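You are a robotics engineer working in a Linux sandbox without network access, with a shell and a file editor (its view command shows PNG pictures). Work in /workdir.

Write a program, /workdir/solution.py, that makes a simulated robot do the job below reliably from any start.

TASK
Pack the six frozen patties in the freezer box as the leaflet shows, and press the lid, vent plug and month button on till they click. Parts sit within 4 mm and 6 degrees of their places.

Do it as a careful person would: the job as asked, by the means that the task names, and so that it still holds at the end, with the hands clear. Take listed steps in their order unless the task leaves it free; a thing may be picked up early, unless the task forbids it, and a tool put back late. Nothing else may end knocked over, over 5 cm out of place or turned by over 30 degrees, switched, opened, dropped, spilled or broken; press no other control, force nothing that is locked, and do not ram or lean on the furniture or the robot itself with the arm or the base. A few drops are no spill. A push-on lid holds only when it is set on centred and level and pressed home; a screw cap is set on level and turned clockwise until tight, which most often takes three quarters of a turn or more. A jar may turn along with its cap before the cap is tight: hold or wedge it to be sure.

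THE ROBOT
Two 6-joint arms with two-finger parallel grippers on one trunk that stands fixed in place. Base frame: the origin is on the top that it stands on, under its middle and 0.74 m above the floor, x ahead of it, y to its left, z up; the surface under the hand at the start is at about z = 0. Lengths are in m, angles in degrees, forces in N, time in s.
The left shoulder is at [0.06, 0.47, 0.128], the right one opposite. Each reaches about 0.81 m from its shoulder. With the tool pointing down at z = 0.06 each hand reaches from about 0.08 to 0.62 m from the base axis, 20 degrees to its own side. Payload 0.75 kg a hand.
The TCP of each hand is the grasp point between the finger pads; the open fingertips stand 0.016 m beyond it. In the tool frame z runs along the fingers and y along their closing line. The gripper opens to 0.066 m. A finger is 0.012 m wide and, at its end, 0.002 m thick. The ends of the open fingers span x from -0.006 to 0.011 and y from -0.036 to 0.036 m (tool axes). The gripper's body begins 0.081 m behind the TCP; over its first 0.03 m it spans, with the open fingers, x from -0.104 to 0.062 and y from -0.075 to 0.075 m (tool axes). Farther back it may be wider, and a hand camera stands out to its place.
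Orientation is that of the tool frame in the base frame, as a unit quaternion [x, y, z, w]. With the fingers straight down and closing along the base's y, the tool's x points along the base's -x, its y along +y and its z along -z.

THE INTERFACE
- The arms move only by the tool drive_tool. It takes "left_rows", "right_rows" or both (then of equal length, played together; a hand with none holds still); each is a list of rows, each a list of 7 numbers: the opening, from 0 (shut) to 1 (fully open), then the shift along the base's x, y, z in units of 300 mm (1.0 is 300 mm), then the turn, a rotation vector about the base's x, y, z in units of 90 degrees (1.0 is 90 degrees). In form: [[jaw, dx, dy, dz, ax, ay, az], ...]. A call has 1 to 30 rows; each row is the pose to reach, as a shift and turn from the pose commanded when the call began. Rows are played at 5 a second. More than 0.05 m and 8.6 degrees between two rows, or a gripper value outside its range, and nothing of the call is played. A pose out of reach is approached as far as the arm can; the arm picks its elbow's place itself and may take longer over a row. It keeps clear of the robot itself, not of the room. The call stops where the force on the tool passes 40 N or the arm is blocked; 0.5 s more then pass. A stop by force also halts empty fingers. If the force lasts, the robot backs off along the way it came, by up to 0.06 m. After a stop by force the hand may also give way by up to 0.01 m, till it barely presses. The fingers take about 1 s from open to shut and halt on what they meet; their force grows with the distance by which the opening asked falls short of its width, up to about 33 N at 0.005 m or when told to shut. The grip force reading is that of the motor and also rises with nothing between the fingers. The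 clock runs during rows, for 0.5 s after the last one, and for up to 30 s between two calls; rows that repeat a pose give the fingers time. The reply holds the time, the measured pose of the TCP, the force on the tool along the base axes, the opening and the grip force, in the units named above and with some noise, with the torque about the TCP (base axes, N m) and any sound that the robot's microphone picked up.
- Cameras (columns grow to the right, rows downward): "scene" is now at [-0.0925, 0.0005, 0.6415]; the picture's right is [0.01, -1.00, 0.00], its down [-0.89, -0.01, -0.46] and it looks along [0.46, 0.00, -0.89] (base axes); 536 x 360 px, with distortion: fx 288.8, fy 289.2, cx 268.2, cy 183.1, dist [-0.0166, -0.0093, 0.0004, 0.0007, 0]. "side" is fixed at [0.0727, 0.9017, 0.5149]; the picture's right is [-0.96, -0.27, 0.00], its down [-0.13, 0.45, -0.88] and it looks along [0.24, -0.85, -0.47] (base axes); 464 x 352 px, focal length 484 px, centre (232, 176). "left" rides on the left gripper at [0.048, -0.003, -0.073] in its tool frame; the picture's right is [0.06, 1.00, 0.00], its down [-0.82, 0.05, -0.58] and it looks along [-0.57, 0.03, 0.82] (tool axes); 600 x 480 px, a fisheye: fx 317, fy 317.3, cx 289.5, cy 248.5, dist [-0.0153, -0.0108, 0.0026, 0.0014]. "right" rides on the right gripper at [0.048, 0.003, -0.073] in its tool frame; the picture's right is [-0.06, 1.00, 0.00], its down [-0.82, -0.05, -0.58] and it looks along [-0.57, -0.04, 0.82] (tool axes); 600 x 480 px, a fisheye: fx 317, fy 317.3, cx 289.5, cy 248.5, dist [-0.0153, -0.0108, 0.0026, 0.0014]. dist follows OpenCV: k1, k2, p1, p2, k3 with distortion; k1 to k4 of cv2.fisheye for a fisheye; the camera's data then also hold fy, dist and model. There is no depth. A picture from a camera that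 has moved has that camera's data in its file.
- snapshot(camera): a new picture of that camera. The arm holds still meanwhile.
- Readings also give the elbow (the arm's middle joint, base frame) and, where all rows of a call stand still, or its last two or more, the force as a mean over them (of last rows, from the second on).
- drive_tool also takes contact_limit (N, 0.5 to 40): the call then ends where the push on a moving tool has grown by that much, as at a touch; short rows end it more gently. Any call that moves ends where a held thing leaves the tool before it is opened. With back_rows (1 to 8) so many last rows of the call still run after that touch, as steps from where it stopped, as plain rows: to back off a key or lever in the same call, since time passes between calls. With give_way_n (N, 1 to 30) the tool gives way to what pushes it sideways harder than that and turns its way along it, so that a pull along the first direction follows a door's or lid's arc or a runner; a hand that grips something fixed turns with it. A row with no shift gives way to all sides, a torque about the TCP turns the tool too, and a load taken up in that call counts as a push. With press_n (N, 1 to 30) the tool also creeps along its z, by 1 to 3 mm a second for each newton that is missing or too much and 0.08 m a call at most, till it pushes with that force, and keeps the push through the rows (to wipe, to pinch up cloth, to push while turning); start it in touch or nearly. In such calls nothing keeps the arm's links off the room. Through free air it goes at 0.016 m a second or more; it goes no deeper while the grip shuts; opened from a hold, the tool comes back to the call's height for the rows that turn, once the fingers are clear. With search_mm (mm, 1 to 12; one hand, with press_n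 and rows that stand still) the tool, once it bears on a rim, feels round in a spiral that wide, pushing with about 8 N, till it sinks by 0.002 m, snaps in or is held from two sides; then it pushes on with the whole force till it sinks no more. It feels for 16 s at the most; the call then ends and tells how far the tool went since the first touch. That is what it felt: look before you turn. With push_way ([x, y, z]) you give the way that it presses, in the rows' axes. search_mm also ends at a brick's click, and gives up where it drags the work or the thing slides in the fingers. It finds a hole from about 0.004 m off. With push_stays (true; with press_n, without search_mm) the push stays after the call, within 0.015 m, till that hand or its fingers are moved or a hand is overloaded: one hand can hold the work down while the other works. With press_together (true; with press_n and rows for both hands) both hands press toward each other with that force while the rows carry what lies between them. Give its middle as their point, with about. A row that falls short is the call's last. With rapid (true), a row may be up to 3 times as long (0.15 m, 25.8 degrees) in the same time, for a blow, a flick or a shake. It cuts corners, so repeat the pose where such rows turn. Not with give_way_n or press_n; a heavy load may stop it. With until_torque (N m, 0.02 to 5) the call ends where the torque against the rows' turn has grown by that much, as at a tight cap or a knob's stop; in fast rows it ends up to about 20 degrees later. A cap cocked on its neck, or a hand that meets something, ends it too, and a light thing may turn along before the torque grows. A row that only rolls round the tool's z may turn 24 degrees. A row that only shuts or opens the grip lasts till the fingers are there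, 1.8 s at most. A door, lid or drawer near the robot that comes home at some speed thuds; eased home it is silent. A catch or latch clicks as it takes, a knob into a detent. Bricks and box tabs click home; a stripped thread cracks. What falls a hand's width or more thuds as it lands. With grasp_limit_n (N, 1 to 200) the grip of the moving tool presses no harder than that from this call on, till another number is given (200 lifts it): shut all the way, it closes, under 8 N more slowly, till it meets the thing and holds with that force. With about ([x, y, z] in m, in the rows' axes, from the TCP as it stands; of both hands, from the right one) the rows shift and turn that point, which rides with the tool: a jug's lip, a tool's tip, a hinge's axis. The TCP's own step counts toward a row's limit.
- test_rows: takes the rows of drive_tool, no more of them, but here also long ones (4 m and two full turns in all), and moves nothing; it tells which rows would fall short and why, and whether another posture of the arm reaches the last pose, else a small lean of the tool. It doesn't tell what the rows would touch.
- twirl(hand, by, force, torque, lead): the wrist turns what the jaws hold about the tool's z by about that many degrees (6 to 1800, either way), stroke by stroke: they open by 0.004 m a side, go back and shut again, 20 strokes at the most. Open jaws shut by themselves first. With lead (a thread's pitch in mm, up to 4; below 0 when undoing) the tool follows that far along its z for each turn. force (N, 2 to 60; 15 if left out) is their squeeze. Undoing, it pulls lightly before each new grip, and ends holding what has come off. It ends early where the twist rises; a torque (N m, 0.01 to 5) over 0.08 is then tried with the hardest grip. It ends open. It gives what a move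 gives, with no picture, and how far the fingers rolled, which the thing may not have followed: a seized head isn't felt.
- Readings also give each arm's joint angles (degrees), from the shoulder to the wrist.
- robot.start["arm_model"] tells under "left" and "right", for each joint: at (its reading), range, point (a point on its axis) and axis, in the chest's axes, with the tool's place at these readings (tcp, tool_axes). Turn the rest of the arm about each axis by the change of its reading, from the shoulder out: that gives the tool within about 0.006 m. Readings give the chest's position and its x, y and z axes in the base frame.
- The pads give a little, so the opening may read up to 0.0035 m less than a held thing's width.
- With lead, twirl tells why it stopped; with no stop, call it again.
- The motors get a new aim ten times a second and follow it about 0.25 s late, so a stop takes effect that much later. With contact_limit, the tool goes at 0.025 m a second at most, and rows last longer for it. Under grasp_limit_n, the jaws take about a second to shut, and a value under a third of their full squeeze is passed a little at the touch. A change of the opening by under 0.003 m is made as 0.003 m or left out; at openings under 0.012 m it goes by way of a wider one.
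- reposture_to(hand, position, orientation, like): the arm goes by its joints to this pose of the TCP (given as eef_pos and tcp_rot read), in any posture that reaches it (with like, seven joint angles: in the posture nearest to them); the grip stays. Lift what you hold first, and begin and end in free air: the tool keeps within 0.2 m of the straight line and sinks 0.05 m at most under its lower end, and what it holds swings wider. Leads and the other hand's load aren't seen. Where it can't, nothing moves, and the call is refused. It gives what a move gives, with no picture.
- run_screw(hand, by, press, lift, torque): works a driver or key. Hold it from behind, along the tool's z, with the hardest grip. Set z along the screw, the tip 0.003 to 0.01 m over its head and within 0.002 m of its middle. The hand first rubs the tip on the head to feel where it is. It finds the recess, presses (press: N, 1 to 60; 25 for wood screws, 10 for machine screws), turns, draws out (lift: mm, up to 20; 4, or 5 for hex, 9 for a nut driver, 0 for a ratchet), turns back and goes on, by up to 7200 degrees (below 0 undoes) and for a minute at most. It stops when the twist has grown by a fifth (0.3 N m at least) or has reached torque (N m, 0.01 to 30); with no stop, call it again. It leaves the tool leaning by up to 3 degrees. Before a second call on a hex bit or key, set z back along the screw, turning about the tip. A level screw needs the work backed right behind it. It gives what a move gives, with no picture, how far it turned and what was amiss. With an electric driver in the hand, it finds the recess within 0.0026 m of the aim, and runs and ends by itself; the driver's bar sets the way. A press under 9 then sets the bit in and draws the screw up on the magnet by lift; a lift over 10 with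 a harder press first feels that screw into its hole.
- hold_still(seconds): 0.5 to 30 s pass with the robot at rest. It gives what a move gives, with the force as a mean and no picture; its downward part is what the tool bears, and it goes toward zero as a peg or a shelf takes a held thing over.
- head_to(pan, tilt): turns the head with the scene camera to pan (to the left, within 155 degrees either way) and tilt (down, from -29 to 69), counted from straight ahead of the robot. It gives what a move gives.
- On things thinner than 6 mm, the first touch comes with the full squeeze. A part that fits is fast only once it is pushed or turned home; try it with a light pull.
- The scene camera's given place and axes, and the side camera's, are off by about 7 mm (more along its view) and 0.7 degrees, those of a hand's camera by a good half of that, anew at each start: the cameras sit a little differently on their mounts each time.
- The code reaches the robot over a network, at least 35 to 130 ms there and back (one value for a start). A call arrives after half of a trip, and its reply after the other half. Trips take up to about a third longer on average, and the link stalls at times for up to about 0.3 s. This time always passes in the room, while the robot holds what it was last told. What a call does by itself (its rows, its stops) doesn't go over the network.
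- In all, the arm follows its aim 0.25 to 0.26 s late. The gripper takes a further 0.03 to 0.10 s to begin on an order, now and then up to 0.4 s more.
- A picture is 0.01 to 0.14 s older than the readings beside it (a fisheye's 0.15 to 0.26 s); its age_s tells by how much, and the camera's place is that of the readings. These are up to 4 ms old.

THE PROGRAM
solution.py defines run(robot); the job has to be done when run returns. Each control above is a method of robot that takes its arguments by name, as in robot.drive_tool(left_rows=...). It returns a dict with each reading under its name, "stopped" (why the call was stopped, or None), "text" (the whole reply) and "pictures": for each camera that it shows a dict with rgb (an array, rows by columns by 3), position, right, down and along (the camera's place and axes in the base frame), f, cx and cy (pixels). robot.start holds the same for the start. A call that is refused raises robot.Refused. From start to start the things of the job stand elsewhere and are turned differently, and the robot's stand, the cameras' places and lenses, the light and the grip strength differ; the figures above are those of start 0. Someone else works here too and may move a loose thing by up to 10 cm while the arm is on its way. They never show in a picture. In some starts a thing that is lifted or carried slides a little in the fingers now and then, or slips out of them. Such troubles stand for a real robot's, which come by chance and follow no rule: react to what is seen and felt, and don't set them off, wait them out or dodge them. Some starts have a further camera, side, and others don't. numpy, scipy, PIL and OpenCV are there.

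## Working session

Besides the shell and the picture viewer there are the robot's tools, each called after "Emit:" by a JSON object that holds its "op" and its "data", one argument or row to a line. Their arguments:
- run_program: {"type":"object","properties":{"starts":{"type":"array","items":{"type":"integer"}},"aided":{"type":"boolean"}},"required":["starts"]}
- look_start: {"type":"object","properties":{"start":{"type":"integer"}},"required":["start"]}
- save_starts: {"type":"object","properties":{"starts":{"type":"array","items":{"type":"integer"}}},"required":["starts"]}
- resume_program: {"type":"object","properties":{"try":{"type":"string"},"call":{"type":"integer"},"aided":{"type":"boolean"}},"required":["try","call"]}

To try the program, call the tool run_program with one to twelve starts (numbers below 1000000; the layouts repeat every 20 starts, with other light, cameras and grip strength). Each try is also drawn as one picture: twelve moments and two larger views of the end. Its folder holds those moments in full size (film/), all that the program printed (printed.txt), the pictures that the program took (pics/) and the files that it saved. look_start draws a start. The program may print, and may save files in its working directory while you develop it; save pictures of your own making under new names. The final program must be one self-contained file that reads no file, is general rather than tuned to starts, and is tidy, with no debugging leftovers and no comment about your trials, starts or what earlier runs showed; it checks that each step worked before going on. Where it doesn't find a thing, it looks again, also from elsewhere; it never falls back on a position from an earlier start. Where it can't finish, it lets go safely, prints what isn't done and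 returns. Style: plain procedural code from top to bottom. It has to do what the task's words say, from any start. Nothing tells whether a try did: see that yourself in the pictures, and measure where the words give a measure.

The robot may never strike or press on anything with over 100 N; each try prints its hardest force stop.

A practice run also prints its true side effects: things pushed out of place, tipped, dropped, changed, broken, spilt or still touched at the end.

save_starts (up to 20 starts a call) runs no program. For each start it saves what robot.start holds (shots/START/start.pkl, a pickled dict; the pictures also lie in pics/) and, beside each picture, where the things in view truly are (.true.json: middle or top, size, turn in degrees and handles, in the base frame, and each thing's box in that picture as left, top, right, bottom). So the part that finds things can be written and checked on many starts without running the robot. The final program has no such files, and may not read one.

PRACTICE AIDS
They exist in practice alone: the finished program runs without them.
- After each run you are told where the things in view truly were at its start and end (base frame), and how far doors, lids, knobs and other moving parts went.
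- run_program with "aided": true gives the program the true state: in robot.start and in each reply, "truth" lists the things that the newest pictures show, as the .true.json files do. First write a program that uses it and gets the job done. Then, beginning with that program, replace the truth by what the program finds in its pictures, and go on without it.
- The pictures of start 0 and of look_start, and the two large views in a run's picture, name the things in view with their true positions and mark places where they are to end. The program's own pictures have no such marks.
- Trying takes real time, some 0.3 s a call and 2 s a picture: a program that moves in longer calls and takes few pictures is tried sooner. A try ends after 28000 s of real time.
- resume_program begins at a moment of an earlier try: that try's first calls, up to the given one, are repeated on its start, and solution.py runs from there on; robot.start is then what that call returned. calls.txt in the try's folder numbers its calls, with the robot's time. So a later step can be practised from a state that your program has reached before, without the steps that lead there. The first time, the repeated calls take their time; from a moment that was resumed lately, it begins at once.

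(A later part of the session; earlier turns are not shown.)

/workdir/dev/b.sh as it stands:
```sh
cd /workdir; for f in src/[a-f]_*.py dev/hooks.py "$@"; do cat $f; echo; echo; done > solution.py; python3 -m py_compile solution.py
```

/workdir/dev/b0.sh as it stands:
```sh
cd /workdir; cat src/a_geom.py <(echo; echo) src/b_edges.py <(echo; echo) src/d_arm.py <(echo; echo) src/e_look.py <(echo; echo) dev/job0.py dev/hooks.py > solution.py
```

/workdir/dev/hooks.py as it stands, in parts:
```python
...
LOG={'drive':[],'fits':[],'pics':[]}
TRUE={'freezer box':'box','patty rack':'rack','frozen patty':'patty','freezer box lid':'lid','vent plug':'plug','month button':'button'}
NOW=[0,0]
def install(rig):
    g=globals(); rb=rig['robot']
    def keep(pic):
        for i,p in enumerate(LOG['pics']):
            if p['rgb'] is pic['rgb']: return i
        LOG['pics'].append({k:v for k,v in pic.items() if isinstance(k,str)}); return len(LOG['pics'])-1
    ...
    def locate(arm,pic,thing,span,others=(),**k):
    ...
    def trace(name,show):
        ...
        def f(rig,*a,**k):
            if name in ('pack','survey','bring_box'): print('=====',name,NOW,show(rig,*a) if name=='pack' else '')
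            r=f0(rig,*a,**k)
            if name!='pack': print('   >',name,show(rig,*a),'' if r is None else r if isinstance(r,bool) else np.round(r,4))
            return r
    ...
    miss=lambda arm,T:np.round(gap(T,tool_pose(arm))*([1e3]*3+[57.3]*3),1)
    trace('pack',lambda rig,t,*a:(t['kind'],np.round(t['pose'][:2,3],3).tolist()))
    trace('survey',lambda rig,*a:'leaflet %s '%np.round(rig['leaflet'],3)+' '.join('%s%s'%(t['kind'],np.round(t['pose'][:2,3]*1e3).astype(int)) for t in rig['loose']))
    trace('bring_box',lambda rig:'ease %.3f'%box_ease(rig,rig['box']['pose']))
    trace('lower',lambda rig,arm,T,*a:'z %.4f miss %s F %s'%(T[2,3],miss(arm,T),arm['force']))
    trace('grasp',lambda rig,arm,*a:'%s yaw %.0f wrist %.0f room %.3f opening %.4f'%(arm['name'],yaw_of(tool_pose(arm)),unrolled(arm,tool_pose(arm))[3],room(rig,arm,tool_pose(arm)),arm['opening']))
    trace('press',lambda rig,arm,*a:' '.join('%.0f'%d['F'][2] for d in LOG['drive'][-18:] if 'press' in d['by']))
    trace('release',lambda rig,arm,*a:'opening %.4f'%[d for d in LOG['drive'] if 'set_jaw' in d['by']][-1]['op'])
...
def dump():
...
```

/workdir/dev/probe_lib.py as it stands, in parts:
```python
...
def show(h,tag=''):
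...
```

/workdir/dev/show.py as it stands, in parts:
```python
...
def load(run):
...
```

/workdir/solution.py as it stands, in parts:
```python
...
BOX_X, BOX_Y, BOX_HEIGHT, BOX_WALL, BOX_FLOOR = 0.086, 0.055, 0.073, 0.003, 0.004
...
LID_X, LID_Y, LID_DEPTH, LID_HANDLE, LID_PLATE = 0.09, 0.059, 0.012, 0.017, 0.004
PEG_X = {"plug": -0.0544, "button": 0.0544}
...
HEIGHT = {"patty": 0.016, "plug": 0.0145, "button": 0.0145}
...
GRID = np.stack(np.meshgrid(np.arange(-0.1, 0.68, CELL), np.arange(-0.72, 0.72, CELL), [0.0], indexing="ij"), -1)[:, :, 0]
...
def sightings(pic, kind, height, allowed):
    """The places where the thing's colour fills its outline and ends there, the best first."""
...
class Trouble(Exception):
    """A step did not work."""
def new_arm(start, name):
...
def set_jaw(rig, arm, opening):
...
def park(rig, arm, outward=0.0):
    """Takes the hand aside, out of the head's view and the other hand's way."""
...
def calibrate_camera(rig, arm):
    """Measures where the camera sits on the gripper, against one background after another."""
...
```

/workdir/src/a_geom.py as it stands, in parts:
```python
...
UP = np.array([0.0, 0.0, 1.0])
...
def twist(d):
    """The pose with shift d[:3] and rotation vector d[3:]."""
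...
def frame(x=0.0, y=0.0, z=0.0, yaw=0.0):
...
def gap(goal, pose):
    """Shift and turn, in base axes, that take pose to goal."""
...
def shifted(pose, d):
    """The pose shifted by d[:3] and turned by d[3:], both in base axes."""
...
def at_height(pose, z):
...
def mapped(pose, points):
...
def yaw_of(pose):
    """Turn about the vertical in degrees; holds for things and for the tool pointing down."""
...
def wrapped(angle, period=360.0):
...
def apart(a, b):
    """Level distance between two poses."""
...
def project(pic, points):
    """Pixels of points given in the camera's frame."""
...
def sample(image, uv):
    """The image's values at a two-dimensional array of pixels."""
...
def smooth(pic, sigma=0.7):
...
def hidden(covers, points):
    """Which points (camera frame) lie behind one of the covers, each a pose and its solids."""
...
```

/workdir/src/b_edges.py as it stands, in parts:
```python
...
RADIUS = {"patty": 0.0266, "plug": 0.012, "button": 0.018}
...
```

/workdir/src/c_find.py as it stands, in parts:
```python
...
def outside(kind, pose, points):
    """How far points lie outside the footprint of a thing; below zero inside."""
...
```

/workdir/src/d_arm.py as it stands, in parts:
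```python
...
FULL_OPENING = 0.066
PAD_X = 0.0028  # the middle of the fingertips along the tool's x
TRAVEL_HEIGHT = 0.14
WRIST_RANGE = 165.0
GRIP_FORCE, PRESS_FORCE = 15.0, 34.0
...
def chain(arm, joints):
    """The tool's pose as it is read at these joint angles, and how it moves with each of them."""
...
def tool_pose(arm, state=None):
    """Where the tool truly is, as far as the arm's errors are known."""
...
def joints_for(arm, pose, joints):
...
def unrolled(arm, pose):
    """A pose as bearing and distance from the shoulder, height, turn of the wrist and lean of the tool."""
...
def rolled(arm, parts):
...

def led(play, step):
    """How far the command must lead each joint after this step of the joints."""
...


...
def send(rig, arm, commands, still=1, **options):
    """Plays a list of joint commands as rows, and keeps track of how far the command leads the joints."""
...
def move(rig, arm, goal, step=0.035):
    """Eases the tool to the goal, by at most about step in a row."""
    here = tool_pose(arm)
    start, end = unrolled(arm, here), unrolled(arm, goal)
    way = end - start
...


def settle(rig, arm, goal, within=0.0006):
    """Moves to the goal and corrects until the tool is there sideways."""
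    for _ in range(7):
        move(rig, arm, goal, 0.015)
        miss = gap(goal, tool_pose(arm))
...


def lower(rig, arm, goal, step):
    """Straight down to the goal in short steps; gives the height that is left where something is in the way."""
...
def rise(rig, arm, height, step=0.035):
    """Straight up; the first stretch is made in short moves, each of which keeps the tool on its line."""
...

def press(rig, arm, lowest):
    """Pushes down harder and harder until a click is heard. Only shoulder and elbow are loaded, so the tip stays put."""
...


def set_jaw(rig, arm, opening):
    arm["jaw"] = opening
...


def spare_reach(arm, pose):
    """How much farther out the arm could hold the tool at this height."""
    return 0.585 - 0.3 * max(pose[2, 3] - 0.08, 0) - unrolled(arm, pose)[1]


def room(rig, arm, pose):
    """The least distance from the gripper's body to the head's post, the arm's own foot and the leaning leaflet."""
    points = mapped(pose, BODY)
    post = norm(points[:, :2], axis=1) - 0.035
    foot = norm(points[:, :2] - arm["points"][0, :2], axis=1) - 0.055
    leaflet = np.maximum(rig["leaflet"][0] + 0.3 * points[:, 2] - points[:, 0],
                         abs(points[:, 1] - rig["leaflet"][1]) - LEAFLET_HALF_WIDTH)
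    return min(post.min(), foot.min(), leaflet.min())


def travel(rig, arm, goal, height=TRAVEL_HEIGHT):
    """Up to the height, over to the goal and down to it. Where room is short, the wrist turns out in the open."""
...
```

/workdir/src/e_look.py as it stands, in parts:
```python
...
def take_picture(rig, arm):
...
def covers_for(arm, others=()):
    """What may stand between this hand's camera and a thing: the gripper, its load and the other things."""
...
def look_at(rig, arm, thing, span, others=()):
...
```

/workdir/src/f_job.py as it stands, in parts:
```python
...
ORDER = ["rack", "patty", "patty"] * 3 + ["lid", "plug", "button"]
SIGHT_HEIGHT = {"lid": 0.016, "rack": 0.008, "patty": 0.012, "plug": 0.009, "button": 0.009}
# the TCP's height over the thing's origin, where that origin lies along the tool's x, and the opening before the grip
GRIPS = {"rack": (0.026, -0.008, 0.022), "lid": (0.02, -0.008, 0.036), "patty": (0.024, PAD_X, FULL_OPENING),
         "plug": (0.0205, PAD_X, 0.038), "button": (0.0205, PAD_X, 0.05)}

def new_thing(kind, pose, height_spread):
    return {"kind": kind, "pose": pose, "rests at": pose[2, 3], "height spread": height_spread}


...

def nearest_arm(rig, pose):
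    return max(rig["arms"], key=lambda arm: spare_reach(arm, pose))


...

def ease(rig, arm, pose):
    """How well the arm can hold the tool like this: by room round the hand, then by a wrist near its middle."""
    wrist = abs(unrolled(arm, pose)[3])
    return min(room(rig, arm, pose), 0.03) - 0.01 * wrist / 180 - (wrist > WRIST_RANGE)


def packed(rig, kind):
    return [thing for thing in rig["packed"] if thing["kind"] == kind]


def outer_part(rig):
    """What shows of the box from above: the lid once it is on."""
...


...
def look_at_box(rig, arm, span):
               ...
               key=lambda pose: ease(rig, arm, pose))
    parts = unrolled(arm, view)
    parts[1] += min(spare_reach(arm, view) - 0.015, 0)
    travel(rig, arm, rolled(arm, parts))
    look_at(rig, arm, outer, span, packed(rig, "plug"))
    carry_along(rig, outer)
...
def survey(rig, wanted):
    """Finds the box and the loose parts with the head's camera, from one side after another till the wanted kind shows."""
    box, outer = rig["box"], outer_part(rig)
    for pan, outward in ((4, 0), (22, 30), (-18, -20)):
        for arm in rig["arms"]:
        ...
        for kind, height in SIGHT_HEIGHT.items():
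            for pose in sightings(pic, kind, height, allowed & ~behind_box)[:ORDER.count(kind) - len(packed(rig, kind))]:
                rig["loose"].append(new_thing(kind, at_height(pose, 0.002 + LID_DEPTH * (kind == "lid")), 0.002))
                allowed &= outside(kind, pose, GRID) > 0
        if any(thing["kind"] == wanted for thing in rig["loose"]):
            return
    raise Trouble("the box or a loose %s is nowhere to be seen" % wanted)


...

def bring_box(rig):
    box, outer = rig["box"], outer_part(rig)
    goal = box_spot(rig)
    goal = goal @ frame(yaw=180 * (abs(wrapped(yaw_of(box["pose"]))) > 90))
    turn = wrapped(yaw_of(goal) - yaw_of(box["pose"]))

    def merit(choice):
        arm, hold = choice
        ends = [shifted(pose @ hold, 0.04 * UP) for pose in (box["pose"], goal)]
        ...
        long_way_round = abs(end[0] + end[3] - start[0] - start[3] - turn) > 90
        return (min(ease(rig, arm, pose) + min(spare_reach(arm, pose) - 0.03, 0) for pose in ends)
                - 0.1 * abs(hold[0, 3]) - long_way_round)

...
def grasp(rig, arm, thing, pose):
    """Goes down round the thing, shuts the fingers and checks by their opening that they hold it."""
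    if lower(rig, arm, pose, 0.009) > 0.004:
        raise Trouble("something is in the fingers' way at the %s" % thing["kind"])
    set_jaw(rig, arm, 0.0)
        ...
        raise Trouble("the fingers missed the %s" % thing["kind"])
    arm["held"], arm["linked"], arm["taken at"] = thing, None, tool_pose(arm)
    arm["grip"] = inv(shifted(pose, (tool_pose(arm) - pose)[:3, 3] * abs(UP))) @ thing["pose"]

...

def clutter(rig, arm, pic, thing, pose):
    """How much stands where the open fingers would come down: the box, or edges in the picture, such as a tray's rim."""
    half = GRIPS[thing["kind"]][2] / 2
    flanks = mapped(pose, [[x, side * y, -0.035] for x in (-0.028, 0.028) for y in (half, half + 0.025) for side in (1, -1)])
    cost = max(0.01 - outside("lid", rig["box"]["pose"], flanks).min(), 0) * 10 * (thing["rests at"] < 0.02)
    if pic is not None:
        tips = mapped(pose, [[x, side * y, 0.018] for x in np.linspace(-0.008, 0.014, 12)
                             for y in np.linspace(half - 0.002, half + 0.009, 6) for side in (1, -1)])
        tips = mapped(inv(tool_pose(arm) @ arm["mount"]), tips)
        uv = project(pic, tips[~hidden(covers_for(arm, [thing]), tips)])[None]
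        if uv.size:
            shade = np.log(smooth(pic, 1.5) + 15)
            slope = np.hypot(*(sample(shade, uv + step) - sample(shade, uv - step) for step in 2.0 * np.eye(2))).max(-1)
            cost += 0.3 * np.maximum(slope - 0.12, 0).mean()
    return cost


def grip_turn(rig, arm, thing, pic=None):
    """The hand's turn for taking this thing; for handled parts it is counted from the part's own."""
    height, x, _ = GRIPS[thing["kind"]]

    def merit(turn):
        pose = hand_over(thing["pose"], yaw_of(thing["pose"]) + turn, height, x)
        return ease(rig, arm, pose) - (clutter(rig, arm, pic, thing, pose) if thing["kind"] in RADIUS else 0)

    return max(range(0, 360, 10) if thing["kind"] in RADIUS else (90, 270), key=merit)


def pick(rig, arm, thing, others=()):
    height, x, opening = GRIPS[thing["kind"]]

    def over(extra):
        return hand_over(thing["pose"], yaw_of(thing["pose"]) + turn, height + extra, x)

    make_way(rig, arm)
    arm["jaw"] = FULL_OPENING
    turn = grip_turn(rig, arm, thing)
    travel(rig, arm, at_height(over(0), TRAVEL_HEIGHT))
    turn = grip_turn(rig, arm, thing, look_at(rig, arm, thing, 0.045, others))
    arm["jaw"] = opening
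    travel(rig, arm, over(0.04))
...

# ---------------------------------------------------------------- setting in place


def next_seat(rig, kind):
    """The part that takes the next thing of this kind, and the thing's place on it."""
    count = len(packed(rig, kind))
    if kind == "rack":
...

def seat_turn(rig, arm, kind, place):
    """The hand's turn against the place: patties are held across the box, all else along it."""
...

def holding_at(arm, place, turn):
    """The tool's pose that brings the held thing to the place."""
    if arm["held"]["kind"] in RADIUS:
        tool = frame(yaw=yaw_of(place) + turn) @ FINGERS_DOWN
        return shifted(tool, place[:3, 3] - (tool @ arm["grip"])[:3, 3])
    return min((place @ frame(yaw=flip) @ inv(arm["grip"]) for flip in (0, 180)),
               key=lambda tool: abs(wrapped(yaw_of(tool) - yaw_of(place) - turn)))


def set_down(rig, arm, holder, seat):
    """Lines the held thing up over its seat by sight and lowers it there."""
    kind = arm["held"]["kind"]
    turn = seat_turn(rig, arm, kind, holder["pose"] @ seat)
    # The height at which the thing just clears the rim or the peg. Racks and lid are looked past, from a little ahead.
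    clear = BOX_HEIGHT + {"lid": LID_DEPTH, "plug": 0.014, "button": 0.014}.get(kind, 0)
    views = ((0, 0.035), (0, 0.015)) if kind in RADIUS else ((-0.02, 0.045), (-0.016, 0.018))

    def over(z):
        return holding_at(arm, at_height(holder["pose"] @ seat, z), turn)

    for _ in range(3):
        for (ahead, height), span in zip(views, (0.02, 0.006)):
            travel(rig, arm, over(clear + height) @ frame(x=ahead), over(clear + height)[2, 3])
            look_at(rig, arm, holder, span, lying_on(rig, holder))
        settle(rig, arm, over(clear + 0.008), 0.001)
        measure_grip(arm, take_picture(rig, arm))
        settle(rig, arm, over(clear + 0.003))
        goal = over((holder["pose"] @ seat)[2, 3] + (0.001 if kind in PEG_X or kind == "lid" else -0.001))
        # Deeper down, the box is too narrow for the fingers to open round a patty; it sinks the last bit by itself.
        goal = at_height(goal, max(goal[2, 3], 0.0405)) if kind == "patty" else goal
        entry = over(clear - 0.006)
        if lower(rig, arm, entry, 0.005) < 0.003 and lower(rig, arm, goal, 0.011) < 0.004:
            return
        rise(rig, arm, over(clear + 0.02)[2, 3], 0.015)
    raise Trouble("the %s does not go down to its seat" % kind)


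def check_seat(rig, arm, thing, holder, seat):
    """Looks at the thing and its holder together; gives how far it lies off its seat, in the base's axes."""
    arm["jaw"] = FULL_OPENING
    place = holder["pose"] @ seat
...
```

```bash
cd /workdir && cat > dev/t4.py <<'E'
from show import *
import glob
for d in sorted(glob.glob('/workdir/runs/01[23]_*')):
    L=pickle.load(open(d+'/log.pkl','rb')); out=[]
    for h,a in L['arms'].items():
        T=rolled(a,np.array([0,0.127,0.021,0,0,np.radians(25),0]))
        j=joints_for(a,T,np.radians([0,-20,150,0,30,0]))
        out.append('%s %.1f (%s)'%(h,1e3*unrolled(a,chain(a,j)[0])[1],np.round(np.degrees(j))))
    print(d[-12:],out)
E
python3 dev/t4.py
```

```text
012_start101 ['right 128.0 ([ -0.  -7. 148.   0.  64.   0.])', 'left 125.4 ([  0.  -7. 148.  -2.  66.  -0.])']
012_start102 ['right 127.6 ([ -1.  -8. 148.   1.  65.  -1.])', 'left 125.9 ([  1.  -7. 148.  -4.  65.  -0.])']
012_start103 ['right 129.4 ([ -2.  -8. 148.   5.  64.  -3.])', 'left 123.4 ([ -0.  -7. 148.  -0.  65.   0.])']
012_start105 ['right 127.0 ([ -0.  -7. 148.   0.  65.  -0.])', 'left 119.4 ([ -0.  -7. 148.   2.  67.   2.])']
012_start107 ['right 129.8 ([ -1.  -7. 148.   2.  64.   2.])', 'left 138.7 ([  0.  -7. 147.  -1.  62.   0.])']
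012_start119 ['right 127.0 ([ -0.  -7. 148.   0.  65.  -0.])', 'left 127.2 ([ -0.  -7. 147.  -1.  65.  -2.])']
013_start102 ['right 140.4 ([ -1.  -7. 147.   8.  63.  -0.])', 'left 125.7 ([  1.  -7. 148.  -4.  65.  -0.])']
013_start103 ['right 130.9 ([  0.  -8. 148.   5.  65.  -2.])', 'left 124.1 ([ -1.  -7. 148.  -0.  66.  -1.])']
013_start104 ['right 119.3 ([  0.  -7. 148.  -1.  67.  -0.])', 'left 126.1 ([  0.  -6. 147.  -2.  66.  -1.])']
013_start105 ['right 129.5 ([ -0.  -8. 148.   1.  63.  -0.])', 'left 119.7 ([ -2.  -7. 147.   1.  67.   0.])']
013_start106 ['right 118.2 ([ -1.  -7. 148.   2.  68.   1.])', 'left 127.3 ([ -0.  -7. 147.  -0.  66.   1.])']
013_start108 ['right 127.4 ([ -0.  -7. 147.   1.  66.  -0.])', 'left 124.0 ([  1.  -7. 147.  -3.  66.  -0.])']
013_start109 ['right 117.1 ([  1.  -7. 148.  -2.  67.   0.])', 'left 134.0 ([  0.  -7. 147.  -0.  64.   1.])']
013_start110 ['right 125.5 ([ -1.  -7. 148.   3.  66.   3.])', 'left 130.2 ([ -2.  -7. 147.   1.  65.  -1.])']
013_start113 ['right 126.0 ([  0.  -7. 148.  -3.  65.   0.])', 'left 120.7 ([ -0.  -7. 148.   1.  66.   1.])']
013_start117 ['right 127.4 ([  2.  -7. 148.  -1.  64.   1.])', 'left 123.0 ([  0.  -7. 148.  -0.  66.  -1.])']
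013_start118 ['right 128.7 ([  1.  -8. 148.  -0.  64.   2.])', 'left 128.4 ([ -2.  -7. 147.   1.  65.  -3.])']
013_start119 ['right 126.3 ([  1.  -7. 148.   2.  65.   1.])', 'left 126.2 ([ -1.  -7. 147.  -1.  65.  -2.])']
```

```bash
cd /workdir && cp -r src /tmp/src_v2 && python3 - <<'E'
import re
p='src/d_arm.py'; s=open(p).read()
s=s.replace('''TRAVEL_HEIGHT = 0.14
''','''ARM_LENGTH, HAND_LENGTH = 0.604, 0.2  # from the shoulder to the wrist, and from there to the TCP
FOOT_RADIUS = 0.1235  # the robot lets the TCP come no nearer to an arm's first axis
TRAVEL_HEIGHT = 0.14
''')
s=s.replace('''def led(play, step):''','''def spare_reach(arm, pose):
    """How much farther from the shoulder the arm could hold the tool."""
    return ARM_LENGTH - norm(mapped(pose, [0, 0, -HAND_LENGTH]) - arm["points"][1])


def within_reach(arm, pose):
    """The pose, drawn in where the arm is too short and pushed out where the fingers would come too near its foot."""
    parts = unrolled(arm, pose)
    parts[1] += min(spare_reach(arm, pose) - 0.008, 0)
    if parts[1] < 0.15 and parts[2] < 0.11:
        as_read = chain(arm, joints_for(arm, pose, arm["joints"]))[0]
        parts[1] += max(FOOT_RADIUS - unrolled(arm, as_read)[1], 0)
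    return rolled(arm, parts)


def led(play, step):''')
s=s.replace('''def spare_reach(arm, pose):
    """How much farther out the arm could hold the tool at this height."""
    return 0.585 - 0.3 * max(pose[2, 3] - 0.08, 0) - unrolled(arm, pose)[1]


''','')
s=s.replace('''    here = tool_pose(arm)
    start, end = unrolled(arm, here), unrolled(arm, goal)''','''    here, goal = tool_pose(arm), within_reach(arm, goal)
    start, end = unrolled(arm, here), unrolled(arm, goal)''')
s=s.replace('''    for _ in range(7):
        move(rig, arm, goal, 0.015)''','''    goal = within_reach(arm, goal)
    for _ in range(7):
        move(rig, arm, goal, 0.015)''')
a=s.index('def press(rig'); b=s.index('def set_jaw')
s=s[:a]+'''def bear_down(rig, arm, spot, deeper):
    """Pushes a little harder and keeps the tip over the spot. Only shoulder and elbow are loaded, so the wrist stays put."""
    rate = chain(arm, arm["joints"])[1]
    load = rate[2] * [0, 1, 1, 0, 0, 0]
    drift = gap(at_height(spot, tool_pose(arm)[2, 3]), tool_pose(arm))
    more = 0.5 * np.linalg.solve(rate, drift) - deeper * load / (load @ load)
    send(rig, arm, [arm["joints"] + arm["play"] + share * more for share in (0.5, 1.0)], still=2)


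def press(rig, arm, lowest):
    """Pushes down harder and harder until a click is heard."""
    clicks, spot = rig["clicks"], tool_pose(arm)
    for _ in range(45):
        if rig["clicks"] > clicks or arm["force"][2] > PRESS_FORCE or tool_pose(arm)[2, 3] < lowest:
            break
        bear_down(rig, arm, spot, 0.002)
    move(rig, arm, at_height(spot, tool_pose(arm)[2, 3]), 0.01)


def drag(rig, arm, shift):
    """Bears lightly on what lies under the fingertips and draws it along by the level shift."""
    spot = tool_pose(arm)
    for _ in range(3):
        bear_down(rig, arm, spot, 0.002)
    spot = shifted(spot, shift)
    for _ in range(14):
        if gap(spot, tool_pose(arm))[:2] @ shift[:2] < 0.0003 * norm(shift[:2]):
            break
        bear_down(rig, arm, spot, 0.0)
    move(rig, arm, tool_pose(arm), 0.01)


'''+s[b:]
open(p,'w').write(s)

p='src/f_job.py'; s=open(p).read()
s=s.replace('"patty": (0.024, PAD_X','"patty": (0.0262, PAD_X')
s=s.replace('''def nearest_arm(rig, pose):
    return max(rig["arms"], key=lambda arm: spare_reach(arm, pose))''','''def leaned(pose, lean):
    """The tool leaned by some degrees about the line through its fingertips, whose lower corners keep their height."""
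    tips = frame(x=PAD_X, z=0.016)
    return shifted(pose @ tips @ twist([0, 0, 0, 0, np.radians(lean), 0]) @ inv(tips), 0.00008 * abs(lean) * UP)


def nearest_arm(rig, pose):
    return min(rig["arms"], key=lambda arm: norm(pose[:2, 3] - arm["points"][0, :2]))''')
a=s.index('def ease(rig'); b=s.index('def packed(')
s=s[:a]+'''def ease(rig, arm, pose):
    """How well the arm can hold the tool like this: by reach and room round the hand, then by a wrist near its middle."""
    _, distance, _, wrist, _, lean, _ = unrolled(arm, pose)
    sine, cosine = np.sin(np.radians(wrist)), np.cos(np.radians(wrist))
    # The robot keeps its gripper's body off the arm's foot; that body is narrowest on the camera's side.
    off_foot = distance - 0.147 - 0.047 * min(1.3 * abs(sine), 1) + 0.046 * lean * cosine
    return (min(room(rig, arm, pose), 0.03) + min(spare_reach(arm, pose) - 0.02, 0) + 10 * min(off_foot, 0)
            - 0.01 * abs(wrist) / 180 - (abs(wrist) > WRIST_RANGE))


'''+s[b:]
s=s.replace('''    parts = unrolled(arm, view)
    parts[1] += min(spare_reach(arm, view) - 0.015, 0)
    travel(rig, arm, rolled(arm, parts))
''','''    travel(rig, arm, view)
''')
s=s.replace('''        return (min(ease(rig, arm, pose) + min(spare_reach(arm, pose) - 0.03, 0) for pose in ends)
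                - 0.1 * abs(hold[0, 3]) - long_way_round)''','''        return min(ease(rig, arm, pose) for pose in ends) - 0.1 * abs(hold[0, 3]) - long_way_round''')
s=s.replace('''    if lower(rig, arm, pose, 0.009) > 0.004:
        raise''','''    rig["failed grips"].append(pose)
    if lower(rig, arm, pose, 0.009) > 0.004:
        raise''')
s=s.replace('''    arm["held"], arm["linked"], arm["taken at"] = thing, None, tool_pose(arm)
    arm["grip"] = inv(shifted(pose, (tool_pose(arm) - pose)[:3, 3] * abs(UP))) @ thing["pose"]''','''    rig["failed grips"].pop()
    arm["held"], arm["linked"], arm["taken at"] = thing, None, at_height(within_reach(arm, pose), tool_pose(arm)[2, 3])
    arm["grip"] = inv(arm["taken at"]) @ thing["pose"]''')
a=s.index('def clutter('); b=s.index('# ---------------------------------------------------------------- setting in place')
s=s[:a]+'''def clutter(rig, arm, pic, thing, pose):
    """How much stands where the open fingers come down and shut: the box, or edges in the picture, such as a tray's rim."""
    half = GRIPS[thing["kind"]][2] / 2
    flanks = mapped(pose, [[x, side * y, -0.035] for x in (-0.028, 0.028) for y in (half, half + 0.025) for side in (1, -1)])
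    cost = max(0.01 - outside("lid", rig["box"]["pose"], flanks).min(), 0) * 10 * (thing["rests at"] < 0.02)
    if pic is not None:
        tips = mapped(pose, [[x, side * y, 0.018] for x in np.linspace(-0.01, 0.016, 14)
                             for y in np.linspace(RADIUS[thing["kind"]], half + 0.009, 10) for side in (1, -1)])
        tips = mapped(inv(tool_pose(arm) @ arm["mount"]), tips)
        uv = project(pic, tips[~hidden(covers_for(arm, [thing]), tips)])[None]
        if uv.size:
            shades = np.log(np.array([sample(smooth(pic, 1.5), uv + step)[0] for step in ([2, 0], [-2, 0], [0, 2], [0, -2])]) + 15)
            slope = np.hypot(shades[0] - shades[1], shades[2] - shades[3]).max(-1)
            hues = shades[0] - shades[0].mean(1, keepdims=True)
            cost += 0.3 * np.maximum(slope - 0.12, 0).mean() + 0.1 * np.maximum(norm(hues - np.median(hues, 0), axis=1) - 0.1, 0).mean()
    return cost


def grip_pose(thing, turn, lean):
    height, x, _ = GRIPS[thing["kind"]]
    return leaned(hand_over(thing["pose"], yaw_of(thing["pose"]) + turn, height, x), lean)


def best_grip(rig, arm, thing, pic=None):
    """The hand's turn against the thing and its lean, which lets it reach round things very near or far."""
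    is_round = thing["kind"] in RADIUS

    def merit(grip):
        pose = grip_pose(thing, *grip)
        failures = sum(apart(pose, other) < 0.03 and abs(wrapped(yaw_of(pose) - yaw_of(other), 180 if is_round else 360)) < 25
                       for other in rig["failed grips"])
        return (ease(rig, arm, pose) - 0.0004 * abs(grip[1]) - 0.02 * failures
                - (clutter(rig, arm, pic, thing, pose) if is_round else 0))

    leans = (0, 12, 25) if unrolled(arm, grip_pose(thing, 0, 0))[1] < 0.3 else (0, -8, -16)
    return max(product(range(0, 360, 10), leans) if is_round else [(90, 0), (270, 0)], key=merit)


def pick(rig, arm, thing, others=()):
    make_way(rig, arm)
    arm["jaw"] = FULL_OPENING
    travel(rig, arm, at_height(grip_pose(thing, *best_grip(rig, arm, thing)), TRAVEL_HEIGHT))
    grip = best_grip(rig, arm, thing, look_at(rig, arm, thing, 0.045, others))
    arm["jaw"] = GRIPS[thing["kind"]][2]
    travel(rig, arm, shifted(grip_pose(thing, *grip), 0.04 * UP))
    look_at(rig, arm, thing, 0.012, others)
    settle(rig, arm, shifted(grip_pose(thing, *grip), 0.02 * UP), 0.001)
    grasp(rig, arm, thing, grip_pose(thing, *grip))
    rise(rig, arm, tool_pose(arm)[2, 3] + 0.04, 0.02)
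    measure_grip(arm, take_picture(rig, arm))


'''+s[b:]
open(p,'w').write(s)
E
```

```text
(no output)
```

```bash
cd /workdir && python3 - <<'E'
p='src/f_job.py'; s=open(p).read()
s=s.replace('''    rig["failed grips"].append(pose)
''','').replace('''    rig["failed grips"].pop()
''','').replace('rig["failed grips"]','rig["failures"]')
# survey
s=s.replace('''            for pose in sightings(pic, kind, height, allowed & ~behind_box)[:ORDER.count(kind) - len(packed(rig, kind))]:
                rig["loose"].append(new_thing(kind, at_height(pose, 0.002 + LID_DEPTH * (kind == "lid")), 0.002))
                allowed &= outside(kind, pose, GRID) > 0
        if any(thing["kind"] == wanted for thing in rig["loose"]):
            return
    raise Trouble("the box or a loose %s is nowhere to be seen" % wanted)
''','''            places = sorted(sightings(pic, kind, height, allowed & ~behind_box), key=lambda pose: len(failures_at(rig, pose)))
            for pose in places[:ORDER.count(kind) - len(packed(rig, kind))]:
                rig["loose"].append(loose_thing(kind, pose))
                allowed &= outside(kind, pose, GRID) > 0
        if wanted is None or loose(rig, wanted):
            return
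        box_found = True
    if not box_found or wanted not in RADIUS:
        raise Trouble("the %s is nowhere to be seen" % (wanted if box_found else "box"))
    # The box may hide a small thing from the head; a hand is sent to look behind it.
    places = [shifted(box["pose"], [BOX_X + 0.04, y, 0]) for y in (-0.04, 0.04)]
    rig["loose"].append(loose_thing(wanted, min(places, key=lambda pose: len(failures_at(rig, pose)))))
''')
s=s.replace('''    box, outer = rig["box"], outer_part(rig)
    for pan, outward''','''    box, outer, box_found = rig["box"], outer_part(rig), False
    for pan, outward''')
s=s.replace('''def new_thing(kind, pose, height_spread):
    return {"kind": kind, "pose": pose, "rests at": pose[2, 3], "height spread": height_spread}
''','''def loose_thing(kind, place):
    """A part that lies on the table or on a tray."""
    height = 0.002 + LID_DEPTH * (kind == "lid")
    return {"kind": kind, "pose": at_height(place, height), "rests at": height, "height spread": 0.002}
''')
s=s.replace('''def outer_part(rig):''','''def loose(rig, kind):
    return [thing for thing in rig["loose"] if thing["kind"] == kind]


def failures_at(rig, place):
    """The tool's poses at which something has gone wrong over this place."""
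    return [pose for pose in rig["failures"] if apart(pose, place) < 0.03]


def outer_part(rig):''')
s=s.replace('''        failures = sum(apart(pose, other) < 0.03 and abs(wrapped(yaw_of(pose) - yaw_of(other), 180 if is_round else 360)) < 25
                       for other in rig["failures"])''','''        failures = sum(abs(wrapped(yaw_of(pose) - yaw_of(other), 180 if is_round else 360)) < 25
                       for other in failures_at(rig, pose))''')
s=s.replace('''def bring_box(rig):
    box, outer = rig["box"], outer_part(rig)
    goal = box_spot(rig)
    goal = goal @ frame(yaw=180 * (abs(wrapped(yaw_of(box["pose"]))) > 90))
    turn = wrapped(yaw_of(goal) - yaw_of(box["pose"]))
''','''def bring_box(rig):
    """Sets the box down between the arms, its long axis pointing ahead, unless it stands well enough."""
    box, outer = rig["box"], outer_part(rig)
    goal = box_spot(rig) @ frame(yaw=180 * (abs(wrapped(yaw_of(box["pose"]))) > 90))
    turn = wrapped(yaw_of(goal) - yaw_of(box["pose"]))
    if abs(turn) < 20 and box_ease(rig, box["pose"]) > min(0.008, box_ease(rig, goal) - 0.015):
        return
''')
a=s.index('def seat_turn(')
s=s[:a]+'''def holding_at(arm, place, turn):
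    """The tool's pose that brings the held thing to the place; a round one is held as it was taken."""
    if arm["held"]["kind"] in RADIUS:
        tool = frame(yaw=yaw_of(place) + turn - yaw_of(arm["taken at"])) @ arm["taken at"]
        return shifted(tool, place[:3, 3] - (tool @ arm["grip"])[:3, 3])
    return min((place @ frame(yaw=flip) @ inv(arm["grip"]) for flip in (0, 180)),
               key=lambda tool: abs(wrapped(yaw_of(tool) - yaw_of(place) - turn)))


def set_down(rig, arm, holder, seat):
    """Lines the held thing up over its seat by sight and lowers it there."""
    kind = arm["held"]["kind"]
    # The height at which the thing just clears the rim or the peg. Racks and lid are looked past, from a little ahead.
    clear = BOX_HEIGHT + {"lid": LID_DEPTH, "plug": 0.014, "button": 0.014}.get(kind, 0)
    views = ((0, 0.035), (0, 0.015)) if kind in RADIUS else ((-0.02, 0.045), (-0.016, 0.018))
    turn = max(SEAT_TURNS[kind], key=lambda turn: ease(rig, arm, holding_at(arm, at_height(holder["pose"] @ seat, clear), turn)))

    def over(z):
        return holding_at(arm, at_height(holder["pose"] @ seat, z), turn)

    for _ in range(3):
        for (ahead, height), span in zip(views, (0.02, 0.006)):
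            travel(rig, arm, over(clear + height) @ frame(x=ahead), over(clear + height)[2, 3])
            look_at(rig, arm, holder, span, lying_on(rig, holder))
        settle(rig, arm, over(clear + 0.008), 0.001)
        measure_grip(arm, take_picture(rig, arm))
        settle(rig, arm, over(clear + 0.003))
        goal = over((holder["pose"] @ seat)[2, 3] + (0.001 if kind in PUSH_FITS else -0.001))
        # Deeper down, the box is too narrow for the fingers to open round a patty; it sinks the last bit by itself.
        goal = at_height(goal, max(goal[2, 3], 0.039)) if kind == "patty" else goal
        if lower(rig, arm, over(clear - 0.006), 0.005) < 0.003 and lower(rig, arm, goal, 0.011) < 0.004:
            return
        rise(rig, arm, over(clear + 0.02)[2, 3], 0.015)
    raise Trouble("the %s does not go down to its seat" % kind)


def deliver(rig, arm, thing):
    """Takes a part to its seat. Once it has left the fingers there, even by a slip, it counts as packed but unchecked."""
    kind = thing["kind"]
    holder, seat = next_seat(rig, kind)
    pick(rig, arm, thing)
    thing["clicks before"] = rig["clicks"]
    try:
        set_down(rig, arm, holder, seat)
        if kind == "lid" and not clicked(rig, thing):
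            press(rig, arm, tool_pose(arm)[2, 3] - 0.008)
        release(rig, arm, 0.0018 if kind == "patty" else 0.006)
    finally:
        place = holder["pose"] @ seat
        if not arm["held"] and apart(thing["pose"], place) < 0.04:
            flip = 180 * (abs(wrapped(yaw_of(thing["pose"]) - yaw_of(place))) > 90)
            thing.update({"holder": holder, "seat": holder["seat"] @ seat @ frame(yaw=flip), "sits": False,
                          "rests at": place[2, 3], "height spread": 0.001 if kind in PEG_X else 0.003})
            rig["packed"].append(thing)


# ---------------------------------------------------------------- making sure that a part sits right


def clicked(rig, thing):
    return rig["clicks"] > thing["clicks before"]


def check_seat(rig, arm, thing):
    """Looks at the part packed last and its holder together; gives the part's place on the holder."""
    kind, holder = thing["kind"], thing["holder"]
    beside = [part for part in lying_on(rig, holder) if part is not thing]
    arm["jaw"] = FULL_OPENING
    for turn, span in ((0, 0.012), (0, 0.04), (90, 0.04)):
        yaws = [yaw_of(tool_pose(arm)) + side * turn for side in (1, -1)]
        views = [at_height(hand_over(rig["box"]["pose"] @ thing["seat"], yaw, 0), TRAVEL_HEIGHT) for yaw in yaws]
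        travel(rig, arm, max(views, key=lambda view: ease(rig, arm, view)))
        pic = take_picture(rig, arm) if kind == "lid" else look_at(rig, arm, holder, 0.012, lying_on(rig, holder))
        carry_along(rig, holder)
        place = thing["pose"]
        if locate(arm, pic, thing, span, beside):
            return place
    rig["packed"].pop()
    raise Trouble("the %s is not at its seat" % kind)


def touch(rig, arm, thing, place, clearance):
    """Brings the shut fingertips down over the middle of a part that lies at this place."""
    top = hand_over(place, yaw_of(tool_pose(arm)), HEIGHT.get(thing["kind"], LID_HANDLE) + 0.016)
    set_jaw(rig, arm, 0.0)
    settle(rig, arm, shifted(top, 0.011 * UP))
    lower(rig, arm, shifted(top, clearance * UP), 0.004)
    return top[2, 3]


def secure(rig, arm, thing):
    """Shifts a patty into its ring, presses a push fit home, or lifts a part and seats it anew, until it sits right."""
    kind, presses = thing["kind"], 0
    for attempt in range(5):
        place = check_seat(rig, arm, thing)
        off = gap(thing["pose"], place)
        centred = norm(off[:2]) < (0.0022 + 0.0004 * attempt if kind == "patty" else 0.004)
        if clicked(rig, thing) if kind in PUSH_FITS else centred and abs(off[2]) < 0.005:
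            thing.update({"sits": True, "height spread": 0.001})
            return
        if kind == "patty":
            touch(rig, arm, thing, thing["pose"], -0.001)
            drag(rig, arm, -off[:3])
        elif kind in PUSH_FITS and centred and presses < 2:
            presses += 1
            top = touch(rig, arm, thing, place, 0.003)
            if not clicked(rig, thing):
                press(rig, arm, top - 0.008)
        else:
            presses = 0
            deliver(rig, arm, rig["packed"].pop())
        rise(rig, arm, TRAVEL_HEIGHT, 0.02)
    raise Trouble("the %s does not sit right" % kind)


# ---------------------------------------------------------------- the job


def put_back(rig, arm):
    """Sets a held thing down where it was taken, and leaves the hand open and high."""
    if arm["held"]:
        travel(rig, arm, shifted(arm["taken at"], 0.03 * UP), TRAVEL_HEIGHT if arm["held"] is not outer_part(rig) else 0.11)
        lower(rig, arm, arm["taken at"], 0.008)
        release(rig, arm)
    if arm["jaw"] == 0:
        set_jaw(rig, arm, min(arm["opening"] + 0.004, FULL_OPENING))
    rise(rig, arm, TRAVEL_HEIGHT, 0.02)


def pack_next(rig, kind):
    """Packs one part of this kind, or goes on with the one that has not been checked yet."""
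    unchecked = not all(part["sits"] for part in rig["packed"])
    if not loose(rig, kind):
        for arm in rig["arms"]:
            put_back(rig, arm)
        for arm in rig["arms"]:
            if arm["mount"] is arm["stated mount"]:
                make_way(rig, arm)
                calibrate_camera(rig, arm)
        survey(rig, None if unchecked else kind)
    if not unchecked:
        bring_box(rig)
        thing = max(loose(rig, kind), key=lambda thing: (thing["pose"][1, 3] > rig["leaflet"][1], -thing["pose"][0, 3]))
        rig["loose"] = [other for other in rig["loose"] if other is not thing]
        arm = nearest_arm(rig, thing["pose"])
        if kind in ("rack", "lid") or arm is not rig["last arm"]:
            look_at_box(rig, arm, 0.045)
        deliver(rig, arm, thing)
    secure(rig, rig["last arm"], rig["packed"][-1])


def insist(rig, step, *arguments):
    """Tries a step until it works, each time with a new look at the table; tells whether it did."""
    for _ in range(6):
        try:
            step(rig, *arguments)
            return True
        except (Trouble, rig["robot"].Refused) as trouble:
            print("Trouble:", trouble)
            rig["loose"] = []
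            rig["failures"] += [tool_pose(arm) for arm in rig["arms"] if tool_pose(arm)[2, 3] < 0.18]
    return False


def stand_clear(rig):
    for arm in rig["arms"]:
        put_back(rig, arm)
        park(rig, arm)


def run(robot):
    rig = {"robot": robot, "arms": [new_arm(robot.start, name) for name in ("right", "left")], "last arm": None,
           "box": {"kind": "box", "pose": None, "rests at": BOX_HEIGHT, "height spread": 0.0005, "seat": np.eye(4)},
           "leaflet": np.array([1.0, 0.0]), "loose": [], "packed": [], "failures": [], "clicks": 0}
    done = 0
    while done < len(ORDER) and insist(rig, pack_next, ORDER[done]):
        done += 1
    if not insist(rig, stand_clear):
        print("Not done: the hands are not clear.")
    if done < len(ORDER):
        print("Not done: %s." % ", ".join(ORDER[done:]))
    else:
        print("The box is packed; lid, vent plug and month button have clicked home.")
'''
s=s.replace('''SIGHT_HEIGHT =''','''PUSH_FITS = ("lid", "plug", "button")
SIGHT_HEIGHT =''',1)
s=s.replace('''

def next_seat(''','''
# The hand's turns against a seat: patties are held across the box, racks and lid along it.
SEAT_TURNS = {"patty": (0, 180), "rack": (90, 270), "lid": (90, 270), "plug": (90, 270, 0, 180), "button": (90, 270, 0, 180)}


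def next_seat(''',1)
s=s.replace('def pick(rig, arm, thing, others=()):','def pick(rig, arm, thing):').replace('0.045, others))','0.045))').replace('0.012, others)','0.012)')
open(p,'w').write(s)

p='dev/hooks.py'; s=open(p).read()
s=s.replace("if name in ('pack','survey','bring_box'): print('=====',name,NOW,show(rig,*a) if name=='pack' else '')","if name in ('deliver','survey'): print('=====',name,NOW,show(rig,*a) if name=='deliver' else '')")
s=s.replace("if name!='pack': print('   >',name,show(rig,*a),'' if r is None else r if isinstance(r,bool) else np.round(r,4))","if name!='deliver': print('   >',name,show(rig,*a),np.round(r,4) if isinstance(r,float) else '')")
s=s.replace("trace('pack',lambda rig,t,*a:(t['kind'],np.round(t['pose'][:2,3],3).tolist()))","""trace('deliver',lambda rig,arm,t,*a:(t['kind'],np.round(t['pose'][:2,3],3).tolist()))
    trace('check_seat',lambda rig,arm,t:'off %s %s'%(t['kind'],np.round((t['pose']-rig['box']['pose']@t['seat'])[:3,3]*1e3,1)))
    trace('drag',lambda rig,arm,d:'%s F %s'%(np.round(d[:2]*1e3,1),' '.join('%.0f'%d['F'][2] for d in LOG['drive'][-18:] if 'drag' in d['by'])))""")
s=s.replace("    trace('bring_box',lambda rig:'ease %.3f'%box_ease(rig,rig['box']['pose']))\n","")
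s=s.replace("'%s yaw %.0f wrist %.0f room %.3f opening %.4f'%(arm['name'],yaw_of(tool_pose(arm)),unrolled(arm,tool_pose(arm))[3],","'%s %s yaw %.0f wrist %.0f lean %.0f room %.3f opening %.4f'%(a[0]['kind'],arm['name'],yaw_of(tool_pose(arm)),unrolled(arm,tool_pose(arm))[3],57.3*unrolled(arm,tool_pose(arm))[5],")
s=s.replace("for d in LOG['drive'][-18:] if 'press' in d['by']","for d in LOG['drive'][-47:] if 'press' in d['by']")
s+='''
_insist,_run=insist,run
def insist(rig,*a):
    if 'rig' not in LOG:
        install(rig); globals().get('tweak',lambda rig:0)(rig)
    return _insist(rig,*a)
def run(robot):
    try: _run(robot)
    finally: dump()
'''
# keep the run's reply short: details go to a file
s=s.replace("NOW=[0,0]","""NOW=[0,0]
import builtins
_detail=open('detail.txt','w')
def print(*a):
    builtins.print(*a,file=_detail,flush=True)
    if str(a[0]).startswith(('Trouble','Not done','The box','END','STOPPED')): builtins.print(*a)""")
open(p,'w').write(s)
E
cat > dev/tw_offset.py <<'E'
def tweak(rig):
    g=globals(); s0=g['set_down']; rng=np.random.default_rng(1)
    def set_down(rig,arm,holder,seat):
        if arm['held']['kind']=='patty':
            a=rng.uniform(0,6.28); seat=seat@frame(0.0045*np.cos(a),0.002*np.sin(a))
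        s0(rig,arm,holder,seat)
    g['set_down']=set_down
E
bash dev/b.sh dev/tw_offset.py; python3 -m pyflakes solution.py 2>/dev/null | head
```

```text
(no output)
```

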